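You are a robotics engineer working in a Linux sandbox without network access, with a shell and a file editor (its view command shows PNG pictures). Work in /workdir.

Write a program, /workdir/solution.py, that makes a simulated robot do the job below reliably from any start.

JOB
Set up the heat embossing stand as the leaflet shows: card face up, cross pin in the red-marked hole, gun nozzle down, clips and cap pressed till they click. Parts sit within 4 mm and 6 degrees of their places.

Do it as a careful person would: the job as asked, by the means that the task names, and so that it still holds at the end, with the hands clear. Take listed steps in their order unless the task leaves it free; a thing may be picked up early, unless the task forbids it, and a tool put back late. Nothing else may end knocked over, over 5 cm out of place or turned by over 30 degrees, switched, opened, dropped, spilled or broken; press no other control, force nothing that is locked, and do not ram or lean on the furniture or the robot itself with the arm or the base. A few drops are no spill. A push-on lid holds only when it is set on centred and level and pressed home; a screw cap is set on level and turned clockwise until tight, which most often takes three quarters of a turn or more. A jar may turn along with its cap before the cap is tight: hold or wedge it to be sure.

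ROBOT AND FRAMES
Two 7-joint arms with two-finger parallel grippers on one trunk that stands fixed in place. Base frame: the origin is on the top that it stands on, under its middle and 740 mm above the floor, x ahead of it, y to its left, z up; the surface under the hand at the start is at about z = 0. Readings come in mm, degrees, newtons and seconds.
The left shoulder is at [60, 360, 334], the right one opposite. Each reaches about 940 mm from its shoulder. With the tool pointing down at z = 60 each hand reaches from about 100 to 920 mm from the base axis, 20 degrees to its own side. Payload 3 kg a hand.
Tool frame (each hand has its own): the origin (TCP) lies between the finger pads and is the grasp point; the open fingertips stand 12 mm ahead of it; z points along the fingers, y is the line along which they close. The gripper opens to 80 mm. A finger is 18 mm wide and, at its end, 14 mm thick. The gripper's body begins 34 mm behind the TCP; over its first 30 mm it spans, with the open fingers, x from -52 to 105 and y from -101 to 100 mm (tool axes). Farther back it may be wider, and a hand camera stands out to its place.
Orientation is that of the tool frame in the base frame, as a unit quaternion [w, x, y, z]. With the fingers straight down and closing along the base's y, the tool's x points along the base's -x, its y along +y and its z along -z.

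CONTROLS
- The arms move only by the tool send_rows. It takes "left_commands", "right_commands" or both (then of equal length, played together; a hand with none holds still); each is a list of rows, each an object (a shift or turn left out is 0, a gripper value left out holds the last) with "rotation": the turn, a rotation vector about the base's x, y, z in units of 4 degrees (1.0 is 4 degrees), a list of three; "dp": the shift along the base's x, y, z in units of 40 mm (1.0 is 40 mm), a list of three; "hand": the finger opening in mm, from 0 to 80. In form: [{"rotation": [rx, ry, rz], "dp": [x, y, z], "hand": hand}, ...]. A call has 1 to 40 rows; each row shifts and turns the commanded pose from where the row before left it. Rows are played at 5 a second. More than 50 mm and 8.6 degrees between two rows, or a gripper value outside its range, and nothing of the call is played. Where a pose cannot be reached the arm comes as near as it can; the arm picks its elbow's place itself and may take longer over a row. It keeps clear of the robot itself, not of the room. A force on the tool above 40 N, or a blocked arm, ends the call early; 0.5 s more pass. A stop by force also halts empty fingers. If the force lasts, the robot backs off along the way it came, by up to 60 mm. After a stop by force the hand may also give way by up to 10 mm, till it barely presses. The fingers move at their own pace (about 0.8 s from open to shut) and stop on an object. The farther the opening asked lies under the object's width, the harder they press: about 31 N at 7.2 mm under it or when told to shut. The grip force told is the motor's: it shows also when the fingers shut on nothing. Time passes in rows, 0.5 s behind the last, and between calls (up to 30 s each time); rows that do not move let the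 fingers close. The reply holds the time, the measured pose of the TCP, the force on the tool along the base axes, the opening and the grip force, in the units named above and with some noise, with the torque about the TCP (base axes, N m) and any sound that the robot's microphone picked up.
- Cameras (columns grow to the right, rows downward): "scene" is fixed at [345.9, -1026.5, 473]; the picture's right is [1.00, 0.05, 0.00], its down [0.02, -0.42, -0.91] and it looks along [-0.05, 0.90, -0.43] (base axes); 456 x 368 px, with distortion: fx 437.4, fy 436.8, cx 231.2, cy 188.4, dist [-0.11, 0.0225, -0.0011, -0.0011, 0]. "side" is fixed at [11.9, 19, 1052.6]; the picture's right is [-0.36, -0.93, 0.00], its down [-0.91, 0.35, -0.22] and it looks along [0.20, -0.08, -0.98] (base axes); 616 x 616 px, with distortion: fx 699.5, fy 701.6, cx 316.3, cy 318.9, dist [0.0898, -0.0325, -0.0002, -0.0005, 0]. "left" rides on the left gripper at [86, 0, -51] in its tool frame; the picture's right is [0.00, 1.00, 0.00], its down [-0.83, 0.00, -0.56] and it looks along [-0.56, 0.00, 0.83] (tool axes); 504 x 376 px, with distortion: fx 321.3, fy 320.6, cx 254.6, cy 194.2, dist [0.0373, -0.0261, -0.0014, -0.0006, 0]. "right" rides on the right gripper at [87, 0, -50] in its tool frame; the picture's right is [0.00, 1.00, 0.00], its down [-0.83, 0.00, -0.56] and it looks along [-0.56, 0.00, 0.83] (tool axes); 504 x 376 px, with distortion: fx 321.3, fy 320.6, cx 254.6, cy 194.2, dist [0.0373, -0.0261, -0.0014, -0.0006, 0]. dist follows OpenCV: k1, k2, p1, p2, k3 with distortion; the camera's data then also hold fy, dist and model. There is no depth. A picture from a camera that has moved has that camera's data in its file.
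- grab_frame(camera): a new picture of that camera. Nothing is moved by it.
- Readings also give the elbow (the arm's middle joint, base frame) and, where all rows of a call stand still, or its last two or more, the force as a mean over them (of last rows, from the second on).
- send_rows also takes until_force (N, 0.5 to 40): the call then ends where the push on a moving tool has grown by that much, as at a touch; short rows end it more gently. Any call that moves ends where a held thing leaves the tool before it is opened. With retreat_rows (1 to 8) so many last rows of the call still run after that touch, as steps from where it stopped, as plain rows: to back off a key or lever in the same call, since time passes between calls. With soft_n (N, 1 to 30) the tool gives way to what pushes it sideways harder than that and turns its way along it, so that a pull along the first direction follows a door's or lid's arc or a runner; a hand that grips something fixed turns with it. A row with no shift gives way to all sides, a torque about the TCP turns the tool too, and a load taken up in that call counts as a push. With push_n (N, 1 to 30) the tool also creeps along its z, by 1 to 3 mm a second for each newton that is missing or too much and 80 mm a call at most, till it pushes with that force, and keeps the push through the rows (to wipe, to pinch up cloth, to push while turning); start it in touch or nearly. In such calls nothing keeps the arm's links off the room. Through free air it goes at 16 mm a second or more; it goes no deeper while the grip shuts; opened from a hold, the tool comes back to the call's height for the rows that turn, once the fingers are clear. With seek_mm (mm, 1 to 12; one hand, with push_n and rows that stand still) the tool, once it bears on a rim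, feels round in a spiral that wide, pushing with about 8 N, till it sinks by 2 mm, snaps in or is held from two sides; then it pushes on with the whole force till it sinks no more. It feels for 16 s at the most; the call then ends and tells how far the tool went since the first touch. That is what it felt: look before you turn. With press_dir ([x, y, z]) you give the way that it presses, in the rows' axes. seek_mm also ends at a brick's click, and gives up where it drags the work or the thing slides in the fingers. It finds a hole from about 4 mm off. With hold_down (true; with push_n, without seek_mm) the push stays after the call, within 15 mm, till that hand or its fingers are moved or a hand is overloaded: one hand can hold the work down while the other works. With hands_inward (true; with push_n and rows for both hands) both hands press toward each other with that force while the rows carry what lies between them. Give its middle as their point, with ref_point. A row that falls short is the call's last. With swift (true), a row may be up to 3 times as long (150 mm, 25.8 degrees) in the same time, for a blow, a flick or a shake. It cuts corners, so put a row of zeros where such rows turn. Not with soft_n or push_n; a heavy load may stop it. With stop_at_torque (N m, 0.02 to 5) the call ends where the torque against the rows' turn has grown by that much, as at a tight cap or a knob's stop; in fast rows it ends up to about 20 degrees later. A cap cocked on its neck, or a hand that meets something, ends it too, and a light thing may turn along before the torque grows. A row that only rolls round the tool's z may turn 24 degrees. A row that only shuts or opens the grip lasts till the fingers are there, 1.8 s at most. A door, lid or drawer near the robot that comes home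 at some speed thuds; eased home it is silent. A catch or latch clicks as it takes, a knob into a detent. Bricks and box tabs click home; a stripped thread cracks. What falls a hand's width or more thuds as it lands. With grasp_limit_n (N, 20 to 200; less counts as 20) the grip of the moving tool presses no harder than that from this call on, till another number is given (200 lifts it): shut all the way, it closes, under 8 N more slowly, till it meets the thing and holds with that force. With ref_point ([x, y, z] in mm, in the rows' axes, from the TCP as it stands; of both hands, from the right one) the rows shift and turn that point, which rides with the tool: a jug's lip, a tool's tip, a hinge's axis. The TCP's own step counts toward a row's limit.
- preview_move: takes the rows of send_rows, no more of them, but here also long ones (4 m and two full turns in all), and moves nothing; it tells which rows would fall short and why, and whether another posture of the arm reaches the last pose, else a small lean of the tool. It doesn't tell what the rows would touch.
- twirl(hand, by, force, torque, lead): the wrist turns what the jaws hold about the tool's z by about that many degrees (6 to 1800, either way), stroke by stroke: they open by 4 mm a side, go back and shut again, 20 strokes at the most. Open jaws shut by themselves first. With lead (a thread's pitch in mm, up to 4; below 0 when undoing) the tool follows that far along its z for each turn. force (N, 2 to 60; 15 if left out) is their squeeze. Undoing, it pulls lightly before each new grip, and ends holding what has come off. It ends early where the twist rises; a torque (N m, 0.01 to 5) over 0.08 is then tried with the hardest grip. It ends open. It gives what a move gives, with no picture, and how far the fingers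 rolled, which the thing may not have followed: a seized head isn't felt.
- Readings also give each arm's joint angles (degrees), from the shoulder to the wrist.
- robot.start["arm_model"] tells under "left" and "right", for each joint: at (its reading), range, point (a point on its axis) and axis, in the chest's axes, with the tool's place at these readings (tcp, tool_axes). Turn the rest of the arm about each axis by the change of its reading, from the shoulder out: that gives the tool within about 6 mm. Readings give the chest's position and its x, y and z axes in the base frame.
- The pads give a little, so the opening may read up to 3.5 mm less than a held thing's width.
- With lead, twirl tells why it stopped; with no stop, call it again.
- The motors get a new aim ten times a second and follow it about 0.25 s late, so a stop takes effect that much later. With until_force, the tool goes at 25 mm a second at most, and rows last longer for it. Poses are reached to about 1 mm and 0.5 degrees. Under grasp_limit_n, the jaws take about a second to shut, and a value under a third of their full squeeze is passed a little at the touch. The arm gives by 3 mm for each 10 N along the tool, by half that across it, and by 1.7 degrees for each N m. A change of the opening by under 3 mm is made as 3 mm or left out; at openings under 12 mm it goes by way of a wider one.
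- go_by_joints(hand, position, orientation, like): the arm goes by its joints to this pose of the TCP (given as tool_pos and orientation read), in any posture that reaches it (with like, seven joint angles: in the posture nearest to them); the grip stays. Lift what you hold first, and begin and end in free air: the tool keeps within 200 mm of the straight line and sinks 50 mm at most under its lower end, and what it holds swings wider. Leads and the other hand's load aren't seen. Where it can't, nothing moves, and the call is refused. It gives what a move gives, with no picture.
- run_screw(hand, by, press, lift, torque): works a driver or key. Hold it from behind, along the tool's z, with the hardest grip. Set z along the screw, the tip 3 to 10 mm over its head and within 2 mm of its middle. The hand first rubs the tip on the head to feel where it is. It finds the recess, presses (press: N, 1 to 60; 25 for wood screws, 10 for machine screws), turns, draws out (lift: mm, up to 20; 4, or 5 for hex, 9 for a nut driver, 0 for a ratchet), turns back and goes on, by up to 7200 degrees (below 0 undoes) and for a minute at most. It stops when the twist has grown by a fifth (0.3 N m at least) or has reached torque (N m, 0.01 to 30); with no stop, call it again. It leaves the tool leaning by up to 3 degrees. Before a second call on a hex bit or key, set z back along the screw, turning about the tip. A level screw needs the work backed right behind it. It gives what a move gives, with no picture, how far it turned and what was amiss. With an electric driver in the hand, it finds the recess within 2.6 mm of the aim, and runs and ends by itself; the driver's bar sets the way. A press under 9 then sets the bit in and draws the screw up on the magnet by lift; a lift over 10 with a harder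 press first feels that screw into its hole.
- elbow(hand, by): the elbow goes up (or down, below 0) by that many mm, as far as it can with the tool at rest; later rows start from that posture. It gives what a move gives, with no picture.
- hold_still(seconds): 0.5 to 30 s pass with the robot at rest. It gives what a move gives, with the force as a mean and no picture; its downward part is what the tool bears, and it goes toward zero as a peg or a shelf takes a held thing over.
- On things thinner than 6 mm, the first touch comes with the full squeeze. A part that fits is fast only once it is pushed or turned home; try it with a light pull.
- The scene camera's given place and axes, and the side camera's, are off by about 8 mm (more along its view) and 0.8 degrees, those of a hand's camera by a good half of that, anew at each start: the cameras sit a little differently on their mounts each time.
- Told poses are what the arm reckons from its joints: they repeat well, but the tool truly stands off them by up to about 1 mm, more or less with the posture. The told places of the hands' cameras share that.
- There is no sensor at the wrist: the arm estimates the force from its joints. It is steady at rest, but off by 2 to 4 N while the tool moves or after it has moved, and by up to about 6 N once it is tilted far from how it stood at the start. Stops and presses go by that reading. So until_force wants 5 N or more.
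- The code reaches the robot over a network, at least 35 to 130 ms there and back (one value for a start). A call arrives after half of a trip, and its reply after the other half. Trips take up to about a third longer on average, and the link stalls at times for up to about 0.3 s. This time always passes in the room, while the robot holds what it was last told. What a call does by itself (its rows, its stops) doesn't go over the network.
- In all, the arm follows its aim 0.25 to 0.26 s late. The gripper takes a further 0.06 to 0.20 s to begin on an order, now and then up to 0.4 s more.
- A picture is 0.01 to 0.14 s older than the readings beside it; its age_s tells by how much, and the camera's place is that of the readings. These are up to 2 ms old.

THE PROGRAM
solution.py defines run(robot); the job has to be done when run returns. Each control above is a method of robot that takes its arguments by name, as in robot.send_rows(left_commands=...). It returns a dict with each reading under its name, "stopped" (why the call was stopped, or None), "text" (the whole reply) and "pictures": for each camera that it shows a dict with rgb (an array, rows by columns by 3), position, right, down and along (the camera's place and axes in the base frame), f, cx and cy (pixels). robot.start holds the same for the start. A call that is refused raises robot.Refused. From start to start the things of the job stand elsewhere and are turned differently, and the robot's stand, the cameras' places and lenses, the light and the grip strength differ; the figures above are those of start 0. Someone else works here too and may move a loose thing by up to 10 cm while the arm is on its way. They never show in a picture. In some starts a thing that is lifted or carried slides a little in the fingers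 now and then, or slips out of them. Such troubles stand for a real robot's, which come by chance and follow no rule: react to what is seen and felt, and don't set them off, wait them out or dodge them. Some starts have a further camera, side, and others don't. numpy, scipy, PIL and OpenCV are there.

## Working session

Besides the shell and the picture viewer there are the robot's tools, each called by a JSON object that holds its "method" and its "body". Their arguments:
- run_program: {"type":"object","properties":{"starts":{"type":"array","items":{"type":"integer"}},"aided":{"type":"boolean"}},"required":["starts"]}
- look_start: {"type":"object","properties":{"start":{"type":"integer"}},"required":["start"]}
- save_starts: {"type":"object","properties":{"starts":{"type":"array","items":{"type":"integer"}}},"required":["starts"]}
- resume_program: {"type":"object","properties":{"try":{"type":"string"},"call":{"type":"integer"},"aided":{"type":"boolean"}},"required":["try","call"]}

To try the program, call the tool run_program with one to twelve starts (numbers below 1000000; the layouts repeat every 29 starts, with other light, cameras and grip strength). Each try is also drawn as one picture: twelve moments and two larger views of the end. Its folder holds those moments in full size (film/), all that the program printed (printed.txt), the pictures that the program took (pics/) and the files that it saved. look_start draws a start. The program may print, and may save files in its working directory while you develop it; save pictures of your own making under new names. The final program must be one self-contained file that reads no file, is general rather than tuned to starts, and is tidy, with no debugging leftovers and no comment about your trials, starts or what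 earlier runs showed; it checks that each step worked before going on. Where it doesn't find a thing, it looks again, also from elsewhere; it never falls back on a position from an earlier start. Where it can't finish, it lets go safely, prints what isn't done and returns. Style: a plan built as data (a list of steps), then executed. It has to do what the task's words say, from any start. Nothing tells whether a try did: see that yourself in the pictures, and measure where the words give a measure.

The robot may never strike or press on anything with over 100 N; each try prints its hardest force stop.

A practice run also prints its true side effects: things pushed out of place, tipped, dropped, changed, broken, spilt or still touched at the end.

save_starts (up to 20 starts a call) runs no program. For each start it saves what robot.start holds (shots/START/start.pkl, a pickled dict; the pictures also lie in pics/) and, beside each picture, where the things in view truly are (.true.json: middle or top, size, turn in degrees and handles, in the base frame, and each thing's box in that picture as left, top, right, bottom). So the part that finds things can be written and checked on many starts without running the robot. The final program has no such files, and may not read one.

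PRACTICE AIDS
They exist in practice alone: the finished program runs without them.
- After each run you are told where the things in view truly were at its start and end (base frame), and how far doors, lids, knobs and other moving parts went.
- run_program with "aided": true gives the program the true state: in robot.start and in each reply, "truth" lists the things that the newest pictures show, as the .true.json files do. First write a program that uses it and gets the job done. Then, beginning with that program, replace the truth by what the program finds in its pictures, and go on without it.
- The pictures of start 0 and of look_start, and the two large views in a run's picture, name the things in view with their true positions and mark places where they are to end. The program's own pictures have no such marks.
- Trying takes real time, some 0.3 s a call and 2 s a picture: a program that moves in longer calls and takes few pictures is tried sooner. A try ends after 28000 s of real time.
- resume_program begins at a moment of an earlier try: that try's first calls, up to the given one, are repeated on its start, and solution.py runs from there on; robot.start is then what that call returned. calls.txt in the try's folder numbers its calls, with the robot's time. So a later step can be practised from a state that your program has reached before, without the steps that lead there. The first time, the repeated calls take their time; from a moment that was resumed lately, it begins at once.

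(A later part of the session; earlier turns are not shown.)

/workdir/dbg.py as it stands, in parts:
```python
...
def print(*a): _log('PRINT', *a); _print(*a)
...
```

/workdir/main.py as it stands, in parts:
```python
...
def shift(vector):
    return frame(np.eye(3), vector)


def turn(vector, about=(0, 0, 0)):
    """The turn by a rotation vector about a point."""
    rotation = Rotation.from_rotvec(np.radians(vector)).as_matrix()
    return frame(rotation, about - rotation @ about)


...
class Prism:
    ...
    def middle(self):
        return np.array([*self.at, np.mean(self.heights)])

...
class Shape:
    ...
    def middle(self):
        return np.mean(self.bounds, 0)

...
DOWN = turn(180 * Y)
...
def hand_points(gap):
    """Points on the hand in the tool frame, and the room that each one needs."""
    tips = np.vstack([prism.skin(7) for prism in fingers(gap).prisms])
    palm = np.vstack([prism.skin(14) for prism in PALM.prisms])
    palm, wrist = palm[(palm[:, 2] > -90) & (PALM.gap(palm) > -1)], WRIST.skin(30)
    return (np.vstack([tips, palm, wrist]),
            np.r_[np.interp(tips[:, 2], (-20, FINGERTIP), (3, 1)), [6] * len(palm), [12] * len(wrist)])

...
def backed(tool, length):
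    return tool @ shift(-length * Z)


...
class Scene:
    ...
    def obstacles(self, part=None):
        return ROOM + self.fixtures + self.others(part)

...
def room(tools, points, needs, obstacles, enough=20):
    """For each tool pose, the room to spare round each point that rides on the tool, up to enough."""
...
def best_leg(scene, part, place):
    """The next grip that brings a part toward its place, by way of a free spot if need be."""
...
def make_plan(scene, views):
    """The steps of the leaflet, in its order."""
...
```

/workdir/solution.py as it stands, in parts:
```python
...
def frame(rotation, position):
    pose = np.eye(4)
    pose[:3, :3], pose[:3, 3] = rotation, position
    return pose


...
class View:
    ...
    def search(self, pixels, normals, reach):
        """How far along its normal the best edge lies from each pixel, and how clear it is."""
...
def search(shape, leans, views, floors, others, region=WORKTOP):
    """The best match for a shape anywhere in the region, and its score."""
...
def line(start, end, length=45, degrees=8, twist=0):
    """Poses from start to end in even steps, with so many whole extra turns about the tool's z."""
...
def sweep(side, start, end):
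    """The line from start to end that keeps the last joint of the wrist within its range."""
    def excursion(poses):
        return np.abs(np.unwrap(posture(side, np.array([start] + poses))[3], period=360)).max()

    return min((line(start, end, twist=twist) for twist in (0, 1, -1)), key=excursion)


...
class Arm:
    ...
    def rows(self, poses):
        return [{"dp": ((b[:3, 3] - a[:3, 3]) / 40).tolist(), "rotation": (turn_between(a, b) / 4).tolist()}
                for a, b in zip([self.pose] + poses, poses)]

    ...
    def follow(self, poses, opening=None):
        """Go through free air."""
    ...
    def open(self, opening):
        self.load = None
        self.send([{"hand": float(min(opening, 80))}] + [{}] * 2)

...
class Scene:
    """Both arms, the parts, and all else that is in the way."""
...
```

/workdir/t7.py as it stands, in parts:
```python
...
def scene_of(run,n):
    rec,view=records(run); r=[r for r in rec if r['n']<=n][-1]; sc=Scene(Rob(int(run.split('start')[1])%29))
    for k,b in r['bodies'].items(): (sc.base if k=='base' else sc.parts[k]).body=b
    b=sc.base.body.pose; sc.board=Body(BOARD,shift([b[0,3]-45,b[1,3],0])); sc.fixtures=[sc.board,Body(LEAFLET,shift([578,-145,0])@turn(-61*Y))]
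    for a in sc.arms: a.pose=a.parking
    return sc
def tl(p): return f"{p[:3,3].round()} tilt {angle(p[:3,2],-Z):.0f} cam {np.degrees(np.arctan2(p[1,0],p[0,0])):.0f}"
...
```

```bash
cd /workdir && cat src/i_plan.py dbg.py build.py ed.py ov.py t7.py dev.py; ls; ls runs | tail -20
```

```text
# ---------------------------------------------------------------- the job

TRIES = 8


@dataclass
class Step:
    text: str
    part: Part
    place: Place


def ring_colours(base, views):
    """The powder that belongs in each ring."""
    band = tube(37.5, 21.8, 21.8).outline(0, 4)[0]

    def share(ring, powder):
        points = carry(base.pose, band + [*ring, 0])
        return sum(paint_share(view, points, np.full(len(points), powder)) @ view.sees(points) for view in views)

    return max(itertools.permutations(POWDERS), key=lambda order: sum(map(share, RINGS, order)))


def make_plan(scene, views):
    """The steps of the leaflet, in its order."""
    parts, base = scene.parts, scene.base
    column, holder = parts["column"], parts["holder"]
    hole = max(HOLES, key=lambda height: red_band(column.body, column.views, height))
    return [
        Step("lay the tile in its seat", parts["tile"], Place(base, shift([*SEAT, PLATE]), 12)),
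        Step("lay the card face up on the tile", parts["card"], Place(base, shift([*SEAT, PLATE + 8]), 12, slack=4.5)),
        *(Step(f"press the {name} on its stud", parts[name], Place(base, shift([*stud, 25]), 13, clicks=True, slack=5))
          for name, stud in zip(("first clip", "second clip"), STUDS)),
        *(Step(f"stand the {powder} pot in its ring", parts[powder + " pot"], Place(base, shift([*ring, PLATE]), 14))
          for powder, ring in zip(ring_colours(base.body, views), RINGS)),
        Step("stand the column in its socket", column, Place(base, shift([*SOCKET, PLATE]), 35)),
        Step("push the pin through the red-marked hole", parts["pin"],
             Place(column, shift([0, -33, hole]) @ turn(-90 * X), 62, (0, 0, 1), beyond=0, stride=2)),
        Step("lower the holder down the column onto the pin", holder, Place(column, shift([0, 0, hole + 2.5]), 72)),
        Step("press the cap on the column", parts["cap"], Place(column, shift([0, 0, 150]), 14, clicks=True, slack=5)),
        Step("hang the gun nozzle down in the holder's ring", parts["gun"],
             Place(holder, shift([-HOLDER_REACH, 0, 15.8 - 44]), 50, slack=4, beyond=4, leeway=10))]


def perform(scene, step):
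    """Work on a step till a picture shows the part in its place and, where it should, it has clicked."""
    part, place = step.part, step.place
    for _ in range(TRIES):
        try:
            if not part.body:
                relocate(scene, part)
            if not place.holds(part):
                move(scene, part, place)
            elif place.clicks and not part.clicked:
                press_home(scene, part, place)
            part.placed = place.holds(part) and (part.clicked or not place.clicks)
        except Trouble as trouble:
            print(f"Trying again, as {trouble}.")
        if part.placed:
            if part.kind.play:
                part.body = Body(part.kind.shape, place.goal)
                scene.take_up_play(part, part.views)
            return
    raise Trouble(f"the {part.name} could not be brought to its place")


def run(robot):
    scene, plan = Scene(robot), []
    try:
        plan = make_plan(scene, survey(scene))
        for step in plan:
            perform(scene, step)
        print("The stand is set up.")
    except Trouble as trouble:
        print(f"Stopping, as {trouble}.")
        print("Not done:", "; ".join(step.text for step in plan if not step.part.placed) or "everything")
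    for arm in scene.arms:
        try:
            park(scene, arm)
        except Trouble as trouble:
            print(f"Not parked, as {trouble}.")


# ======== DEBUG
import time as _time, traceback as _tb
np.set_printoptions(precision=1, suppress=True, linewidth=200)
_T = {'truth': [], 't': 0, 'n': 0, 'seen': set()}
_NAMES = {'tile': 'white tile', 'card': 'powdered card', 'column': 'square column', 'pin': 'cross pin', 'holder': 'holder arm', 'cap': 'column cap',
          'gun': 'heat gun', 'first clip': 'red clip', 'second clip': 'red clip', 'base': 'stand base'}
def _err(part):
    if not part.body: return 'none'
    key = _NAMES.get(part.name, part.name.replace(' pot', ' powder pot'))
    c = [t for t in _T['truth'] if key in t['name']]
    if not c: return f'at{part.body.middle} lean {angle(part.body.pose[:3,2],Z):.1f}'
    t = min(c, key=lambda t: distance(part.body.middle, t['centre']))
    return f"e{part.body.middle - t['centre']} lean {angle(part.body.pose[:3,2],-Z if part.name=='pin' else Z):.1f}/{t['tilt']}" + (f" yaw {np.degrees(np.arctan2(part.body.pose[1,0],part.body.pose[0,0])):.1f}/{t['yaw']:.0f}" if len(getattr(part.kind,'spins',()))<3 else '')
def _log(*a): open('log.txt', 'a').write(' '.join(f"[{_T['n']} {_T['t']:.0f}] {' '.join(map(str, a))}".split()).replace('[ ', '[') + '\n')
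_print = print
def print(*a): _log('PRINT', *a); _print(*a)
class _Robot:
    def __init__(s, r): s.r = r; s.start = r.start; s.Refused = r.Refused; _T['truth'] = r.start.get('truth', [])
    def __getattr__(s, k):
        def call(**kw):
            _T['n'] += 1
            rep = getattr(s.r, k)(**kw)
            if k == 'grab_frame': _T['truth'] = rep.get('truth', [])
            _T['t'] = rep.get('t', _T['t']); _T['rep'] = rep
            _T['elbow'] = min([_T.get('elbow', 999)] + [rep[h + '_elbow'][2] for h in SIDES if h + '_elbow' in rep])
            for key in rep:
                if key not in s.start and key not in ('truth',):
                    if key.startswith(('stops so far', 'taken', 'stopped in')) or 'allow a turn' in key or 'mean force' in key: continue
                    if 'force on the tool' not in key and (k != 'preview_move' or 'short' in key): _log('   ', k, key, '=', str(rep[key])[:150], *([rep['left_contact_force'][2], rep['right_contact_force'][2]] if key == 'heard' else []))
            if rep.get('stopped') and 'as much as was asked' not in rep['stopped']: _log('    STOPPED', rep['stopped'][:160])
            return rep
        return call
def _wrap(owner, name, after):
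    f = owner[name] if isinstance(owner, dict) else getattr(owner, name)
    def g(*a, **k):
        t0 = _time.process_time(); r = f(*a, **k); _T['cpu'] = _time.process_time() - t0; after(r, *a, **k); return r
    owner.__setitem__(name, g) if isinstance(owner, dict) else setattr(owner, name, g)
def _tool(p): return f"{p[:3,3].round()} tilt {angle(p[:3,2],-Z):.0f} cam {np.degrees(np.arctan2(p[1,0],p[0,0])):.0f}"
def _leg(r, scene, part, place):
    _log('leg', part.name, r.arm.name, _tool(r.taking), '->', _tool(r.leaving), 'STAGE' if r.place is not place else '', f"{_T['cpu']:.1f}s")
_wrap(globals(), 'best_leg', _leg)
_wrap(Scene, 'refine', lambda r, s, p, v: _log('  refine', p.name, _err(p), f"{agreement(p.body,[v],s.others(p)):.2f}", len(p.views)))
_wrap(Scene, 'track', lambda r, s, v: _log('  track', *[f"{p.name} {_err(p)} {agreement(p.body,[v],s.others(p)):.2f} |" for p in (s.base, *[q for q in s.parts.values() if q.placed and q.kind.play])]))
_wrap(Scene, 'confirm', lambda r, s, p, v: _log('  confirm', p.name, _err(p), f"{agreement(p.body,[v],s.others(p)):.2f}"))
_wrap(Scene, 'measure_load', lambda r, s, arm, v: _log('  load', arm.load.name, _err(arm.load), f"{agreement(arm.load.body,[v],s.others(arm.load)):.2f}"))
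_REC = []; _VIEWS = []
def _rec(tag, s, p, v):
    _REC.append(dict(tag=tag, n=_T['n'], name=p.name, view=_VIEWS.index(v), mount=v.mount.pose, tool=v.tool, gap=v.gap,
                     poses={q.name: q.body.pose for q in (s.base, *s.parts.values()) if q.body}, truth=_T['truth']))
_wrap(Arm, 'look', lambda r, arm: _VIEWS.append(r))
_wrap(Scene, 'refine', lambda r, s, p, v: _rec('refine', s, p, v))
_wrap(Scene, 'track', lambda r, s, v: _rec('track', s, s.base, v))
_wrap(Scene, 'measure_load', lambda r, s, arm, v: _rec('load', s, arm.load, v))
_wrap(Scene, 'find', lambda r, s, p, *a: _log('  find', p.name, _err(p)))
def _feel(r, arm, pose, *a, **k):
    rep = _T['rep']; r and _log('  feel', 'touch' if r else 'free', arm.pose[:3,3] - pose[:3,3], 'F', rep[arm.name + '_contact_force'], 'gap', arm.gap)
_wrap(Arm, 'feel', _feel)
_wrap(globals(), 'feel_home', lambda r, *a: _log(f'  short {r:.1f}'))
_wrap(Arm, 'wiggle', lambda r, arm, *a: _log('  wiggle', arm.pose[:3,3], _T['rep'][arm.name + '_contact_force']))
_wrap(Arm, 'shut', lambda r, arm, *a: _log('  shut', arm.gap, np.round(arm.joints), np.round(posture(arm.side, arm.pose)) - [0,0,0,45]))
_wrap(Arm, 'settle', lambda r, arm, pose, *a: _log('  settle', arm.pose[:3,3] - pose[:3,3], np.round(arm.joints), np.round(posture(arm.side, arm.pose)) - [0,0,0,45]))
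_make_plan = make_plan
def make_plan(scene, views):
    import pickle
    plan = _make_plan(scene, views)
    return [s for s in plan if not ONLY or any(k in s.part.name for k in ONLY)]
_run = run
def run(robot):
    try: _run(_Robot(robot))
    except Exception as e: _log('EXC', repr(e) if isinstance(e, Trouble) else _tb.format_exc()[-700:])
    import pickle; pickle.dump(dict(rec=_REC, views=[dict(tool=v.tool, gap=v.gap, mount=v.mount.pose) for v in _VIEWS]), open('rec.pkl', 'wb'))
    _log('cpu', round(_time.process_time()), 'elbow', _T['elbow'])
import sys,glob
s=''.join(open(f).read() for f in sorted(glob.glob('/workdir/src/*.py')))
if 'final' not in sys.argv: s+=open('/workdir/dbg.py').read()+f'ONLY = {sys.argv[1:]}\n'
compile(s,'s','exec'); open('/workdir/solution.py','w').write(s); print(len(s.split('\n')),'lines')
def sub(f,a,b,n=1):
    f='/workdir/src/'+[x for x in __import__('os').listdir('/workdir/src') if x.startswith(f)][0]
    s=open(f).read(); assert a in s,(f,a); assert n!=1 or s.count(a)==1,('many',f,a); open(f,'w').write(s.replace(a,b))
from dev import *
"ov.py run cols size n[:name+name]... overlay of the records at call numbers"
rec,view=records(sys.argv[1]); show=[]
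for a in sys.argv[4:]:
    n,*names=a.split(':'); rs=[r for r in rec if r['n']==int(n)]; r=rs[-1]; B=r['bodies']; names=names or [x['name'] for x in rs]
    v=view(r['view']); im=cv2.resize((255*(v.image[:,:,::-1]/255.)**.7).astype(np.uint8),None,fx=float(sys.argv[3]),fy=float(sys.argv[3]),interpolation=cv2.INTER_CUBIC); S=float(sys.argv[3])
    for k,c in zip(names,[(0,255,0),(0,255,255),(255,0,255),(255,255,0)]):
        k=[x for x in B if k in x][0]
        for q in v.project(v.edges(B[k],[b for j,b in B.items() if j!=k])[0])[0]: cv2.circle(im,tuple(((q+.5)*S*4-2).astype(int)),4,c,-1,cv2.LINE_AA,2)
    cv2.putText(im,a,(5,15),0,.5,(255,255,255)); show.append(im)
mont(show,int(sys.argv[2]),'v/s.png')
from dev import *
"offline planner timing from a run's record"
class Rob:
    def __init__(s,n): s.start=pickle.load(open(f'shots/{n}/start.pkl','rb'))
def scene_of(run,n):
    rec,view=records(run); r=[r for r in rec if r['n']<=n][-1]; sc=Scene(Rob(int(run.split('start')[1])%29))
    for k,b in r['bodies'].items(): (sc.base if k=='base' else sc.parts[k]).body=b
    b=sc.base.body.pose; sc.board=Body(BOARD,shift([b[0,3]-45,b[1,3],0])); sc.fixtures=[sc.board,Body(LEAFLET,shift([578,-145,0])@turn(-61*Y))]
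    for a in sc.arms: a.pose=a.parking
    return sc
def tl(p): return f"{p[:3,3].round()} tilt {angle(p[:3,2],-Z):.0f} cam {np.degrees(np.arctan2(p[1,0],p[0,0])):.0f}"
if __name__=='__main__':
  sc=scene_of('018_start1',62); print(len(hand_points(30)[0]))
  main.ring_colours=lambda *a:POWDERS
  for st in make_plan(sc,[]):
    if st.part.name=='pin': st.place.pose[2,3]=87
    if st.part.name=='holder': st.place.pose[2,3]=89.5
    t=time.time()
    try: l=best_leg(sc,st.part,st.place); print(st.part.name,l.arm.name,tl(l.taking),'->',tl(l.leaving),l.place is not st.place,f'{time.time()-t:.1f}s')
    except Trouble as e: print(e,f'{time.time()-t:.1f}s')
    st.part.body=Body(st.part.kind.shape,st.place.goal)
import sys,glob,json,pickle,os,time,types
import numpy as np, cv2
from mont import mont
def source(): return ''.join(open(f).read() for f in sorted(glob.glob('/workdir/src/*.py')))
open('/workdir/main.py','w').write(source())
from main import *
import main
CAMT=frame(np.array([[0,1,0],[-0.826,0,-0.564],[-0.564,0,0.826]]).T,[86.5,0,-50.5])
def loadpic(f):
    j=json.load(open(f[:-4]+'.json')); j['rgb']=cv2.imread(f)[:,:,::-1].copy(); return j
def survey(run):
    s=int(run.split('start')[1]); st=pickle.load(open(f'shots/{s}/start.pkl','rb')); out={}
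    for h in SIDES:
        q=st[h+'_orientation']; tool=frame(Rotation.from_quat(q[1:]+q[:1]).as_matrix(),st[h+'_tool_pos']); m=Mount()
        out[h]=[]
        for f in sorted(glob.glob(f'runs/{run}/pics/*_{h}.png'),key=lambda f:int(os.path.basename(f).split('_')[0]))[1:]:
            j=loadpic(f); out[h].append(View(j,st[h+'_finger_gap'],m))
    f=glob.glob(f'runs/{run}/**/truth.json',recursive=True)
    if f: return out,json.load(open(f[0]))
    T={}
    for f in glob.glob(f'shots/{s%29 if s>39 else s}/pics/*.true.json'):
        j=json.load(open(f)); j=j if isinstance(j,list) else [v for v in j.values() if isinstance(v,list)][0]
        for t in j:
            if 'centre' in t: T[t['name'],tuple(t['centre'])]=t
    return {h:out[h][:6] for h in out},list(T.values())
def draw(view,bodies,others=(),size=450,extra=None,pad=15):
    P=[view.edges(b,others)[0] for b in bodies]+([extra] if extra is not None else []); P=np.vstack(P)
    if len(P)<3: return None
    uv=view.project(P)[0]; H,W=view.image.shape[:2]
    lo=np.maximum(uv.min(0)-pad,0).astype(int); hi=np.minimum(uv.max(0)+pad,[W,H]).astype(int); S=size/max(hi-lo)
    im=(255*(view.image[lo[1]:hi[1],lo[0]:hi[0],::-1]/255.)**.7).astype(np.uint8); im=cv2.resize(im,None,fx=S,fy=S,interpolation=cv2.INTER_CUBIC)
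    for q in uv: cv2.circle(im,tuple(((q-lo+.5)*S*4-2).astype(int)),4,(0,255,0),-1,cv2.LINE_AA,2)
    return im
np.set_printoptions(precision=2,suppress=True,linewidth=200)
def calibrated(run):
    V,T=survey(run); b=[x for x in T if x['name']=='stand base'][0]['centre']
    for h in V: find_fingers(finger_view(V[h]))
    allv=V['left']+V['right']; return V,allv,T,calibrate(Body(BASE,shift([b[0],b[1],9])),allv)
def dims(make,par,cases,reach=(3,2,2),spread=(3,3,3,.01,.01,3)):
    "make(par)->Shape; cases: list of (pose,views,others). fits par"
    from scipy.optimize import least_squares
    par=dict(par); keys=list(par); cases=[list(c) for c in cases]
    for pix in reach:
        sh=make(par); A=[];B=[]; res=[]
        alt=[make({**par,k:par[k]+1e-3}) for k in keys]
        for a in alt: a.step=sh.step
        H=np.eye(len(keys))*1e-2; gsum=np.zeros(len(keys))
        for c in cases:
            body=fit(Body(sh,c[0]),c[1],spread,c[2],pix); c[0]=body.pose; rows=[];O=[];W=[]
            for v in c[1]:
                e=carry(inverse(body.pose),v.eye); P0,T0,out=sh.contour(e); P=carry(body.pose,P0); ok=v.sees(P,body,c[2])
                if ok.sum()<2: continue
                alts=[a.contour(e)[0] for a in alt]
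                if any(len(x)!=len(P0) for x in alts): continue
                uv,n,g=v.trace(P[ok],T0[ok]@body.pose[:3,:3].T); o,cl=v.search(uv,n,pix)
                J=np.array([dot((x-P0)[ok]@body.pose[:3,:3].T,g)/1e-3 for x in alts]).T
                rows.append(np.c_[J,levers(P[ok],g,body.middle)]);O.append(o);W.append(cl/(1+(o/.5)**2))
            if not rows: continue
            R=np.vstack(rows);O=np.concatenate(O);W=np.concatenate(W); n=len(keys); res.append(O[W>.1])
            M=R.T*W@R+np.diag([0]*n+list(4/np.array(spread)**2)); g=R.T*W@O; K=M[:n,n:]@np.linalg.inv(M[n:,n:])
            H+=M[:n,:n]-K@M[n:,:n]; gsum+=g[:n]-K@g[n:]
        st=np.linalg.solve(H,gsum)*1.3; par={k:par[k]+d for k,d in zip(keys,st)}
    sd=np.sqrt(np.diag(np.linalg.inv(H)))*.5
    print('med %.2f'%np.median(abs(np.concatenate(res))),' '.join(f'{k}={par[k]:.2f}±{s:.2f}' for k,s in zip(keys,sd)))
    return par,cases

def shape_of(n): return BASE if n=='base' else KINDS['clip' if 'clip' in n else n].shape
def records(run):
    R=pickle.load(open(glob.glob(f'runs/{run}/**/rec.pkl',recursive=True)[0],'rb'))
    files=sorted([f for f in glob.glob(f'runs/{run}/pics/*.png') if not os.path.basename(f).startswith('000_')],key=lambda f:int(os.path.basename(f).split('_')[0]))
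    def view(i): d=R['views'][i]; return View(loadpic(files[i]),d['gap'],Mount(d['mount']))
    for r in R['rec']: r['bodies']={k:Body(shape_of(k),p) for k,p in r['poses'].items()}
    return R['rec'],view
base.py
build.py
dbg.py
dev.py
ed.py
geo.py
main.py
meas.py
mont.py
ov.py
pics
runs
s1.py
s2.py
s3.py
shape.py
shots
solution.py
src
start0
t1.py
t2.py
t3.py
t4.py
t5.py
t6.py
t7.py
tab.py
v
009_start4
009_start5
009_start6
009_start7
009_start8
009_start9
010_start1
011_start1
012_start1
013_start1
014_start1
015_start1
016_start1
017_start1
018_start1
019_start1
020_start0
020_start1
020_start2
020_start3
```

View /workdir/v/s.png

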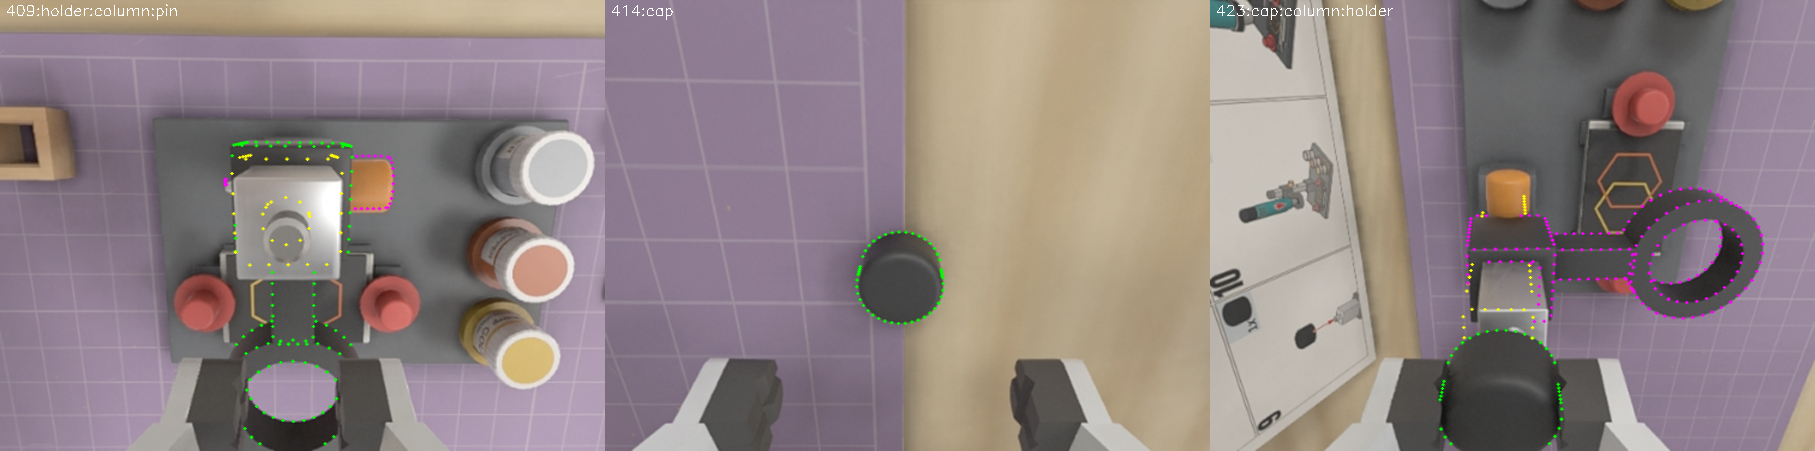

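```bash
cd /workdir && grep -n -A70 "leg holder" runs/020_start3/log.txt | cut -c1-220 | head -90
```

```text
174:[387 523] leg holder right [385. 95. 26.] tilt 20 cam -0 -> [449. -65. 129.] tilt 20 cam 0 0.1s
175-[393 534] refine holder e[0.1 -0.2 -0. ] lean 0.0/0 yaw 0.0/-90 0.73 13
176:[393 534] leg holder right [385. 95. 26.] tilt 20 cam 0 -> [449. -65. 129.] tilt 20 cam 0 0.1s
177-[399 541] shut 13.3 [37. 35. 16. 123. -70. 26. -65.] [451. 26. 13. -103.]
178-[402 545] load holder e[-0.5 -0.4 0.2] lean 1.3/1 yaw 0.6/-89 0.67
179-[402 545] track base e[-0.1 0.1 -0.7] lean 0.0/0 yaw 0.1/-90 0.62 | column e[-0.4 -0.7 -0.4] lean 0.0/0 yaw 0.2/-90 0.77 |
180-[404 547] settle [-0.4 0.3 0.3] [14. -3. 23. 148. -35. 21. -111.] [348. 19. 20. -128.]
181-[405 555] short -0.9
182-[409 560] track base e[-0.2 0. -0.8] lean 0.0/0 yaw 0.2/-90 0.63 | column e[1.7 -0.8 -0.5] lean 0.0/1 yaw 0.3/-90 0.18 |
183-[409 560] refine holder e[-0.8 -0.6 -1.1] lean 2.0/3 yaw -0.4/-90 0.70 1
184-[409 560] confirm holder e[-0.2 -0.6 0.4] lean 2.6/3 yaw -0.1/-90 0.69
185-[409 560] leg cap right [222. 11. 23.] tilt 10 cam -90 -> [479. -65. 187.] tilt 10 cam -90 0.6s
186-[414 566] refine cap e[1.1 -0.8 -0. ] lean 0.0/0 0.75 13
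187-[414 566] leg cap right [222. 11. 23.] tilt 10 cam -90 -> [479. -65. 187.] tilt 10 cam -90 0.5s
188-[420 573] shut 26.3 [38. 24. 24. 145. -34. 26. 3.] [364. 5. 23. -19.]
189-[423 577] load cap e[0.2 -1.4 -0.7] lean 0.3/2 0.67
190-[423 577] track base e[0.8 0.1 -1.1] lean 0.0/0 yaw -0.2/-90 0.54 | holder e[0.1 -0.8 0. ] lean 2.8/3 yaw -0.3/-90 0.76 | column e[2.7 -1.2 -0.8] lean 0.0/1 yaw -0.2/-90 0.16 |
191-[424 578] settle [0.3 -0.2 -0.2] [15. 8. 22. 129. -14. 51. -43.] [455. 8. 51. -48.]
192-[425 580] feel touch [0.6 0.6 10.6] F [1.3, -0.2, 0.8] gap 26.3
193-[426 585] wiggle [480.5 -64.5 195.8] [0.9, -1.6, 4.2]
194-[427 586] feel touch [0.2 -0.2 10.6] F [1.1, 1.3, -1.5] gap 26.3
195-[427 586] short 8.6
196-[430 588] load cap e[0.2 -2. -0.2] lean 0.5/2 0.71
197-[430 588] track base e[1. -0. -1.4] lean 0.0/0 yaw -0.2/-90 0.54 | holder e[0.7 -1. -0.3] lean 3.1/3 yaw -0.2/-90 0.77 | column e[3.7 -1.3 -1.1] lean 0.0/2 yaw -0.2/-90 0.25 |
198-[432 590] settle [0.4 -0.3 -0.3] [15. 8. 22. 129. -14. 51. -43.] [455. 8. 51. -48.]
199-[433 592] feel touch [0.8 0.6 10.6] F [0.7, -0.5, 0.3] gap 26.3
200-[434 597] wiggle [480.9 -64.7 195.7] [1.1, -1.1, 2.7]
201-[435 598] feel touch [-0.1 -0.1 10.6] F [1.3, 1.0, 0.5] gap 26.3
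202-[435 598] short 8.6
203-[438 600] load cap e[-0.1 -1.1 -0.4] lean 0.5/2 0.68
204-[438 600] track base e[0.8 0.1 -1.6] lean 0.0/0 yaw -0.1/-90 0.50 | holder e[0.3 -0.8 -0.4] lean 3.0/3 yaw -0.1/-90 0.79 | column e[3.5 -0.1 -1.2] lean 0.0/2 yaw -0.0/-90 0.21 |
205-[444 606] settle [-0.2 0.6 0.3] [15. 8. 23. 129. -14. 51. -43.] [456. 8. 51. -49.]
206-[445 608] feel touch [0.5 0.4 11. ] F [0.8, 1.1, 0.3] gap 26.3
207-[446 612] wiggle [479.3 -62.9 195.9] [2.1, -0.8, 3.4]
208-[447 614] feel touch [0.4 -0.1 11. ] F [1.4, -1.1, 0.9] gap 26.3
209-[447 614] short 9.0
210-[450 615] load cap e[0.3 -1.3 -0.5] lean 0.4/2 0.65
211-[450 615] track base e[0.8 0.2 -1.8] lean 0.0/0 yaw -0.2/-90 0.52 | holder e[0.3 -0.7 -0.6] lean 3.0/3 yaw -0.1/-90 0.79 | column e[3.5 -0.1 -1.5] lean 0.0/2 yaw -0.1/-90 0.21 |
212-[451 617] settle [-0.4 -0.2 -0.2] [15. 8. 22. 129. -14. 51. -43.] [454. 9. 51. -48.]
213-[452 618] feel touch [0.7 0.8 11.2] F [1.3, -0.3, 0.7] gap 26.3
214-[453 623] wiggle [479.8 -66.3 195.9] [1.0, -0.8, 4.6]
215-[454 624] feel touch [0.1 0.1 11.2] F [0.5, -1.4, 2.3] gap 26.3
216-[454 624] short 9.2
217-[457 626] load cap e[0.4 -1.3 -0.9] lean 0.3/2 0.68
218-[457 626] track base e[1. 0.2 -1.9] lean 0.0/0 yaw -0.2/-90 0.58 | holder e[0.6 -0.8 -0.6] lean 2.9/3 yaw -0.0/-90 0.80 | column e[3.5 -0. -1.6] lean 0.0/2 yaw -0.1/-90 0.23 |
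219-[462 631] settle [-0.3 0.4 0.1] [15. 8. 22. 129. -15. 51. -43.] [456. 9. 51. -49.]
220-[463 633] feel touch [0.2 0.4 11.3] F [2.1, -0.2, 1.2] gap 26.3
221-[464 638] wiggle [480.7 -64.7 196. ] [1.7, -1.7, 4.6]
222-[465 639] feel touch [0.3 0.4 11.3] F [1.1, -0.4, 2.1] gap 26.3
223-[465 639] short 9.3
224-[468 641] load cap e[0.9 -1.8 -0.2] lean 0.7/2 0.69
225-[468 641] track base e[0.9 0.1 -1.9] lean 0.0/0 yaw -0.2/-90 0.57 | holder e[0.3 0.1 -0.7] lean 3.1/3 yaw -0.0/-90 0.78 | column e[3.6 -0.2 -1.5] lean 0.0/2 yaw 0.0/-90 0.22 |
226-[471 644] settle [0.4 0.3 -0.1] [15. 8. 22. 129. -14. 50. -43.] [454. 9. 51. -49.]
227-[472 646] feel touch [0.3 0.2 10.9] F [1.0, -1.5, -0.8] gap 26.3
228-[473 651] wiggle [478.4 -64.8 195.8] [0.4, -0.3, 2.9]
229-[474 652] feel touch [0.2 -0.1 11.1] F [-1.1, -0.2, 1.3] gap 26.3
230-[474 652] short 9.1
231-[477 654] load cap e[1. -1.3 -0.6] lean 0.4/2 0.70
232-[477 654] track base e[0.7 -0. -2. ] lean 0.0/0 yaw -0.3/-90 0.53 | holder e[0.3 0. -0.6] lean 2.9/3 yaw -0.0/-90 0.80 | column e[3.4 -0.3 -1.6] lean 0.0/2 yaw -0.1/-90 0.18 |
233-[479 656] settle [0.1 0.5 -0. ] [15. 9. 22. 128. -14. 52. -43.] [459. 9. 51. -48.]
234-[480 658] feel touch [1.2 0.2 11. ] F [-0.9, 1.3, -0.1] gap 26.3
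235-[481 663] wiggle [479.5 -62.2 195.8] [1.4, 0.1, 3.7]
236-[482 664] feel touch [0.4 0.2 11.2] F [0.3, 0.4, 0.4] gap 26.3
237-[482 664] short 9.2
238-[485 666] load cap e[0.4 -1.2 -0.3] lean 0.4/2 0.68
239-[485 666] track base e[0.7 0.3 -2.1] lean 0.0/0 yaw -0.3/-90 0.53 | holder e[0.3 0.2 -0.8] lean 2.9/3 yaw 0.1/-90 0.78 | column e[3.3 -0. -1.8] lean 0.0/2 yaw 0.0/-90 0.21 |
240-[487 668] settle [-0.2 -0.2 -0.1] [15. 8. 22. 129. -14. 50. -43.] [452. 9. 50. -49.]
241-[488 670] feel touch [1.1 0.9 11.2] F [0.2, 1.0, 1.1] gap 26.3
242-[489 675] wiggle [479.7 -67.4 195.8] [1.2, -2.2, 4.2]
243-[490 676] feel touch [-0.2 -0.2 11.2] F [1.2, -0.3, 0.9] gap 26.3
244-[490 676] short 9.2
245-[493 678] load cap e[0.7 -1.8 -0.5] lean 0.1/2 0.67
246-[493 678] track base e[0.8 0.2 -2.2] lean 0.0/0 yaw -0.2/-90 0.60 | holder e[0.4 -0. -0.8] lean 2.9/3 yaw 0.1/-90 0.80 | column e[3.4 -0.1 -1.8] lean 0.0/2 yaw 0.1/-90 0.20 |
```

```bash
cd /workdir && for s in 0 2 3; do echo == $s; grep -n -B4 -m2 "no free path" runs/020_start$s/log.txt | cut -c1-200; done; echo; grep -n -m6 -B1 "other arm" runs/020_start[02]/log.txt | cut -c1-330; grep -n -m3 -B6 "fell short" runs/020_start1/log.txt | cut -c1-260; grep -E "column e" runs/019_start1/log.txt | sed 's/.*column e/column e/' | tail -12
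```

```text
== 0
105-[209 320] feel touch [0.2 -0.1 1.9] F [0.4, 0.3, 0.9] gap 32.8
106-[209 320] short -0.1
107-[213 324] refine silver pot e[0.2 -1.1 -0.2] lean 88.0/88 0.86 1
108-[213 324] leg silver pot left [457. 104. 26.] tilt 46 cam -180 -> [431. -287. 54.] tilt 42 cam 50 0.4s
109:[213 324] PRINT Trying again, as the left hand has no free path.
110-[213 324] leg silver pot left [457. 104. 26.] tilt 46 cam -180 -> [431. -287. 54.] tilt 42 cam 50 0.4s
111:[213 324] PRINT Trying again, as the left hand has no free path.
== 2
230-[438 546] track base e[-0. -0. -1.1] lean 0.0/0 yaw 0.3/-90 0.67 | column e[-0.9 -0.1 -0.8] lean 0.0/1 yaw -0.2/-90 0.39 |
231-[438 546] refine holder e[-1. 0.4 -3.4] lean 1.0/3 yaw 0.4/-90 0.70 1
232-[438 546] confirm holder e[-0.1 0.2 -0.6] lean 2.6/3 yaw -0.0/-90 0.73
233-[438 546] leg cap right [207. 15. 20.] tilt 25 cam -11 -> [476. -65. 189.] tilt 0 cam -100 0.3s
234:[438 546] PRINT Trying again, as the right hand has no free path.
235-[438 546] leg cap right [207. 15. 20.] tilt 25 cam -11 -> [476. -65. 189.] tilt 0 cam -100 0.3s
236:[438 546] PRINT Trying again, as the right hand has no free path.
== 3
743-[1181 1643] leg cap right [221. 15. 23.] tilt 10 cam -90 -> [479. -65. 186.] tilt 10 cam -89 0.6s
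744-[1186 1646] PRINT Trying again, as the cap is not where it was.
745-[1195 1664] find cap e[2.3 0.2 -0.4] lean 44.5/84
746-[1195 1664] leg cap right [202. 18. 20.] tilt 25 cam -14 -> [479. -65. 188.] tilt 20 cam -99 0.3s
747:[1195 1664] PRINT Trying again, as the right hand has no free path.

runs/020_start0/log.txt-76-[160 251] leg copper pot left [194. -288. 40.] tilt 6 cam 60 -> [381. -287. 54.] tilt 6 cam 130 0.5s
runs/020_start0/log.txt:77:[162 251] preview_move left hand would fall short = row 3, 4 (row 3: the arm would meet the other arm; short by 6.0 mm and 0.0 degrees; another posture of the arm reaches the last pose)
runs/020_start0/log.txt-78-[162 251] leg copper pot left [194. -288. 40.] tilt 6 cam 60 -> [381. -287. 54.] tilt 6 cam 50 0.5s
runs/020_start0/log.txt:79:[164 251] preview_move left hand would fall short = row 3, 4 (row 3: the arm would meet the other arm; short by 6.0 mm and 0.0 degrees; another posture of the arm reaches the last pose)
runs/020_start0/log.txt-80-[164 251] leg copper pot left [194. -288. 40.] tilt 0 cam 60 -> [381. -287. 54.] tilt 0 cam 0 0.5s
runs/020_start0/log.txt:81:[165 251] preview_move left hand would fall short = row 1 (row 1: the arm would meet the other arm; short by 5.0 mm and 5.0 degrees; no clear posture reaches the last pose from here; it does with the to
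runs/020_start0/log.txt-82-[165 251] leg copper pot left [194. -288. 40.] tilt 0 cam 10 -> [381. -287. 54.] tilt 0 cam 0 0.5s
runs/020_start0/log.txt:83:[166 251] preview_move left hand would fall short = row 3, 4, 5, 6, 16, 17, 18, 19, 20 (row 3: the arm would meet the other arm; short by 4.0 mm and 0.0 degrees; no clear posture reaches the last pose f
runs/020_start0/log.txt-84-[166 251] leg copper pot left [194. -288. 40.] tilt 12 cam 170 -> [381. -287. 54.] tilt 12 cam -10 0.5s
runs/020_start0/log.txt:85:[167 251] preview_move left hand would fall short = row 3, 4, 5, 6, 7, 8, 9, 10, 11, 12, 13, 14, 15, 16, 17, 18, 19, 20, 21, 22 (row 3: the arm would meet the other arm; short by 4.0 mm and 0.0 degrees;
--
runs/020_start2/log.txt-52-[117 184] leg second clip right [203. 237. 22.] tilt 15 cam -20 -> [402. -12. 52.] tilt 10 cam -50 0.5s
runs/020_start2/log.txt:53:[118 184] preview_move right hand would fall short = row 1 (row 1: the arm would meet the other arm; short by 5.0 mm and 4.0 degrees; another posture of the arm reaches the last pose)
runs/020_start2/log.txt-54-[118 184] leg second clip right [203. 237. 22.] tilt 19 cam -49 -> [402. -12. 52.] tilt 10 cam -50 0.6s
runs/020_start2/log.txt:55:[119 184] preview_move right hand would fall short = row 3, 4, 5 (row 3: the arm would meet the other arm; short by 1.0 mm and 3.0 degrees; another posture of the arm reaches the last pose)
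--
runs/020_start2/log.txt-58-[120 184] leg second clip right [203. 237. 22.] tilt 7 cam -171 -> [402. -12. 52.] tilt 20 cam -90 0.6s
runs/020_start2/log.txt:59:[121 184] preview_move right hand would fall short = row 29, 30, 31, 32, 33, 34, 35, 36, 37 (row 29: the arm would meet the other arm; short by 14.0 mm and 0.0 degrees; another posture of the arm reaches
runs/020_start2/log.txt-60-[121 184] leg second clip right [203. 237. 22.] tilt 8 cam 161 -> [402. -12. 52.] tilt 20 cam -90 0.5s
runs/020_start2/log.txt:61:[122 184] preview_move right hand would fall short = row 17, 18, 19, 20, 21 (row 17: the arm would meet the other arm; short by 19.0 mm and 0.0 degrees; no clear posture reaches the last pose from here;
runs/020_start2/log.txt-62-[122 184] leg second clip right [202. 237. 24.] tilt 22 cam -68 -> [402. -12. 54.] tilt 10 cam -60 0.5s
runs/020_start2/log.txt:63:[123 184] preview_move right hand would fall short = row 4, 5, 6, 7 (row 4: the arm would meet the other arm; short by 1.0 mm and 5.0 degrees; another posture of the arm reaches the last pose)
--
runs/020_start2/log.txt-66-[128 192] leg second clip right [204. 237. 24.] tilt 23 cam 84 -> [402. -12. 54.] tilt 10 cam -80 0.6s
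runs/020_start2/log.txt:67:[129 192] preview_move right hand would fall short = row 23, 24, 25, 26, 27, 28, 29, 30, 31, 32, 33 (row 23: the arm would meet the other arm; short by 21.0 mm and 0.0 degrees; another posture of the arm
73-[169 265] track base e[0.1 0.5 -0.2] lean 0.0/0 yaw 0.3/-90 0.76 |
74-[169 265] refine gold pot e[-1. 0.9 0.9] lean 0.0/0 0.65 1
75-[169 265] confirm gold pot e[-1.2 0.4 0.6] lean 0.7/0 0.65
76-[169 265] leg copper pot left [235. -192. 40.] tilt 0 cam 60 -> [430. -185. 54.] tilt 0 cam 50 0.6s
77-[174 270] PRINT Trying again, as the copper pot is not where it was.
78-[178 277] send_rows left hand out of reach, approached as far as the arm can = row 12 (row 12: the arm would meet the other arm; short by 7.0 mm and 6.0 degrees)
79:[178 277] PRINT Trying again, as the left arm fell short.
80-[182 284] send_rows left hand out of reach, approached as far as the arm can = row 12 (row 12: the arm would meet the other arm; short by 7.0 mm and 5.0 degrees)
81:[182 284] PRINT Trying again, as the left arm fell short.
82-[186 292] send_rows left hand out of reach, approached as far as the arm can = row 12 (row 12: the arm would meet the other arm; short by 7.0 mm and 6.0 degrees)
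83:[186 292] PRINT Trying again, as the left arm fell short.
column e[-0.8 -2.1 -1.1] lean 3.3/0 yaw 0.3/-90 0.39
column e[-0.3 -0.7 -1.1] lean 3.3/0 yaw 0.4/-90 0.19
column e[0.4 -0.7 -1. ] lean 2.8/0 yaw 1.3/-90 0.30
column e[1.4 -0. -0.9] lean 2.2/0 yaw 1.4/-90 0.67
column e[2. 0.3 -0.9] lean 2.0/0 yaw 1.5/-89 0.66
column e[2. 0.3 -0.9] lean 1.9/0 yaw 1.5/-89 0.66
column e[2.5 0.5 -1. ] lean 1.7/0 yaw 1.4/-89 0.65
column e[2.6 0.4 -1.1] lean 1.5/0 yaw 1.4/-89 0.67
column e[2. 0.5 -1.2] lean 1.3/0 yaw 1.3/-89 0.67
column e[2.2 0.3 -1.2] lean 1.7/0 yaw 1.5/-89 0.61
column e[2.1 0.4 -1.3] lean 1.8/0 yaw 0.9/-89 0.51
column e[1.9 0.9 -1.3] lean 2.1/1 yaw 0.4/-89 0.54
```

```bash
cd /workdir && cat > t8.py <<'E'
from t7 import *
def why(sc,tool,gap,part=None):
    pts,needs=hand_points(gap); out=[]
    for i,b in enumerate(sc.obstacles(part)):
        r=room([tool],pts,needs,[b])[0]
        if r.min()<15: out.append((i,b.middle.round(),round(r.min(),1),pts[r.argmin()].round()))
    return out
def pose(p,tilt,cam): return shift(p)@turn((cam)*Z)@turn(tilt*Y)@DOWN
for run,n,name in (('020_start2',438,'cap'),('020_start0',213,'silver pot')):
    sc=scene_of(run,n); main.ring_colours=lambda *a:['silver','copper','gold']
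    sc.parts['column'].views=[]
    st=[s for s in make_plan(sc,[]) if s.part.name==name][0]
    l=best_leg(sc,st.part,st.place); print(l.arm.name,tl(l.taking),tl(l.leaving))
    for nm,t in (('before',backed(l.taking,45)),('taking',l.taking),('leaving',l.leaving)):
        for h in (0,100,200,300,400,500):
            print(nm,h,why(sc,shift(max(h-t[2,3],0)*Z)@t,80))
E
python3 t8.py; grep -B1 -A3 "^ *1[0-9][0-9] .*preview" runs/020_start0/calls.txt | head -5; grep -o "the arm would meet[^;]*;\|would meet [a-z ]*" -h runs/*/log.txt | sort | uniq -c
```

```text
right [208.  15.  18.] tilt 25 cam 0 [476. -65. 187.] tilt 0 cam -100
before 0 [(5, array([-50.,   0., 500.]), np.float64(5.1), array([ -53.,  -15., -270.]))]
before 100 [(5, array([-50.,   0., 500.]), np.float64(5.1), array([ -53.,  -15., -270.]))]
before 200 [(5, array([-50.,   0., 500.]), np.float64(5.1), array([ -53.,  -15., -270.]))]
before 300 [(5, array([-50.,   0., 500.]), np.float64(5.1), array([ -53.,  -15., -270.]))]
before 400 [(5, array([-50.,   0., 500.]), np.float64(5.1), array([ -53.,  -15., -270.]))]
before 500 [(5, array([-50.,   0., 500.]), np.float64(5.1), array([ -53.,  -15., -270.]))]
taking 0 [(0, array([   0.,    0., -250.]), np.float64(1.9), array([-9., 51., 12.])), (8, array([ 385., -100.,    4.]), np.float64(-0.0), array([ 7., 49., 12.]))]
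taking 100 []
taking 200 []
taking 300 []
taking 400 []
taking 500 []
leaving 0 []
leaving 100 []
leaving 200 []
leaving 300 []
leaving 400 []
leaving 500 []
left [457. 104.  26.] tilt 28 cam 0 [ 331. -287.   54.] tilt 60 cam -20
before 0 []
before 100 []
before 200 []
before 300 []
before 400 []
before 500 []
taking 0 [(0, array([   0.,    0., -250.]), np.float64(10.1), array([ 9., 51., 12.])), (8, array([ 336., -201.,    4.]), np.float64(1.1), array([ 9., 51., 12.])), (15, array([440., -16.,  88.]), np.float64(5.9), array([-16., 102., -35.])), (21, array([445., 104.,  26.]), np.float64(11.7), array([ -6.,  -6., -35.]))]
taking 100 [(15, array([440., -16.,  88.]), np.float64(5.9), array([-16., 102., -35.]))]
taking 200 []
taking 300 []
taking 400 []
taking 500 []
leaving 0 [(10, array([ 381., -201.,   31.]), np.float64(13.3), array([ -6., -60.,  -7.])), (13, array([ 353., -166.,   33.]), np.float64(10.9), array([-24., -93., -35.])), (14, array([ 353., -166.,   27.]), np.float64(14.3), array([-24., -93., -35.])), (17, array([ 353., -219.,   43.]), np.float64(1.7), array([ -6., -60.,  -7.])), (19, array([ 331., -288.,   43.]), np.float64(11.8), array([ -6.,   6., -35.]))]
leaving 100 []
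leaving 200 []
leaving 300 []
leaving 400 []
leaving 500 []
106 178.3 s grab_frame
107 179.2 s preview_move
108 179.4 s preview_move
109 184.3 s send_rows
110 185.4 s send_rows
     37 the arm would meet the other arm;
      5 the arm would meet the robot's body;
```

```bash
cd /workdir && python3 build.py final && cat >> solution.py <<'E'


def run(robot):
    import pickle, re
    scene = Scene(robot)
    for arm in scene.arms[::-1]:
        arm.follow(line(arm.pose, arm.parking))
    arm = scene.arms[0]
    out = []
    arm.follow(line(arm.pose, frame(DOWN[:3, :3], [450, 0, 300])))
    for centre, dirs in (((60, -360), (15, 45, 70)), ((0, 0), (0, 35))):
      for d in dirs:
        ray = np.array([np.cos(np.radians(d)), np.sin(np.radians(d)), 0])
        for z in (40, 200):
            for tilt, heading in [(0, h) for h in range(-120, 181, 30)] + [(t, h) for t in (25, -25) for h in range(-120, 181, 60)]:
                first = shift(np.array([*centre, z]) + 340 * ray) @ turn(heading * Z) @ turn(tilt * Y) @ DOWN
                lead = sweep(arm.side, arm.pose, first)
                lead = lead[::-len(lead) // 6][::-1]
                poses = lead + [shift(-8 * k * ray) @ first for k in range(1, 33)]
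                try:
                    rep = robot.preview_move(left_commands=arm.rows(poses))
                except robot.Refused as e:
                    continue
                txt = [str(v) for k, v in rep.items() if 'would fall short' in k]
                m = re.search(r'\(row (\d+): ([^;]*);', txt[0]) if txt else None
                out.append(dict(centre=centre, d=d, z=z, tilt=tilt, heading=heading, poses=np.array(poses), nlead=len(lead), txt=txt, row=int(m[1]) if m else None, why=m[2] if m else None))
    pickle.dump(out, open('pv.pkl', 'wb'))
E
```

```text
1645 lines
```

{"method": "run_program", "body": {"starts": [1], "aided": true}}

```text
start 1: the program ran to its end; ended at 43 s after 233 calls; force stops 0; side effects: none; picture: runs/021_start1/film.png
truly, at the start (base frame, mm): gold powder pot middle [225.0, -139.0, 28.0], turned -62.0 degrees; copper powder pot middle [235.0, -192.0, 28.0], turned -88.0 degrees; silver powder pot middle [164.0, -110.0, 19.0], turned 80.0 degrees; white tile middle [549.0, 155.0, 13.0], turned 175.0 degrees; powdered card middle [380.0, 205.0, 20.0], turned -90.0 degrees; square column middle [490.0, 85.0, 88.0], turned -90.0 degrees; cross pin middle [406.0, -288.0, 18.0], turned 152.0 degrees; holder arm middle [372.0, 95.0, 25.0], turned -90.0 degrees; cordless heat gun middle [496.0, -360.0, 32.0], turned -180.0 degrees; red clip middle [184.0, 184.0, 9.0], turned 178.0 degrees; red clip middle [306.0, 264.0, 18.0], turned 46.0 degrees; column cap middle [251.0, 53.0, 17.0], turned 21.0 degrees; heat stand leaflet middle [676.0, -145.0, 133.0], turned -89.0 degrees; napkin middle [431.0, 461.0, 27.0], its own corners [[329.0, 567.0, 45.0], [367.0, 430.0, 0.0], [522.0, 366.0, 8.0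], [581.0, 447.0, 15.0]], 23% lying open; stand base middle [430.0, -100.0, 31.0], turned -90.0 degrees; purple project board middle [385.0, -100.0, 16.0], turned -90.0 degrees
truly, at the end (base frame, mm): gold powder pot middle [225.0, -139.0, 28.0], turned -62.0 degrees; copper powder pot middle [235.0, -192.0, 28.0], turned -88.0 degrees; silver powder pot middle [164.0, -110.0, 19.0], turned 80.0 degrees; white tile middle [549.0, 155.0, 13.0], turned 175.0 degrees; powdered card middle [380.0, 205.0, 20.0], turned -90.0 degrees; square column middle [490.0, 85.0, 88.0], turned -90.0 degrees; cross pin middle [406.0, -288.0, 18.0], turned 152.0 degrees; holder arm middle [372.0, 95.0, 25.0], turned -90.0 degrees; cordless heat gun middle [496.0, -360.0, 32.0], turned -180.0 degrees; red clip middle [184.0, 184.0, 9.0], turned 178.0 degrees; red clip middle [306.0, 264.0, 18.0], turned 46.0 degrees; column cap middle [251.0, 53.0, 17.0], turned 21.0 degrees; stand base middle [430.0, -100.0, 31.0], turned -90.0 degrees; purple project board middle [385.0, -100.0, 16.0], turned -90.0 degrees; heat stand leaflet middle [676.0, -145.0, 133.0], turned -89.0 degrees
```

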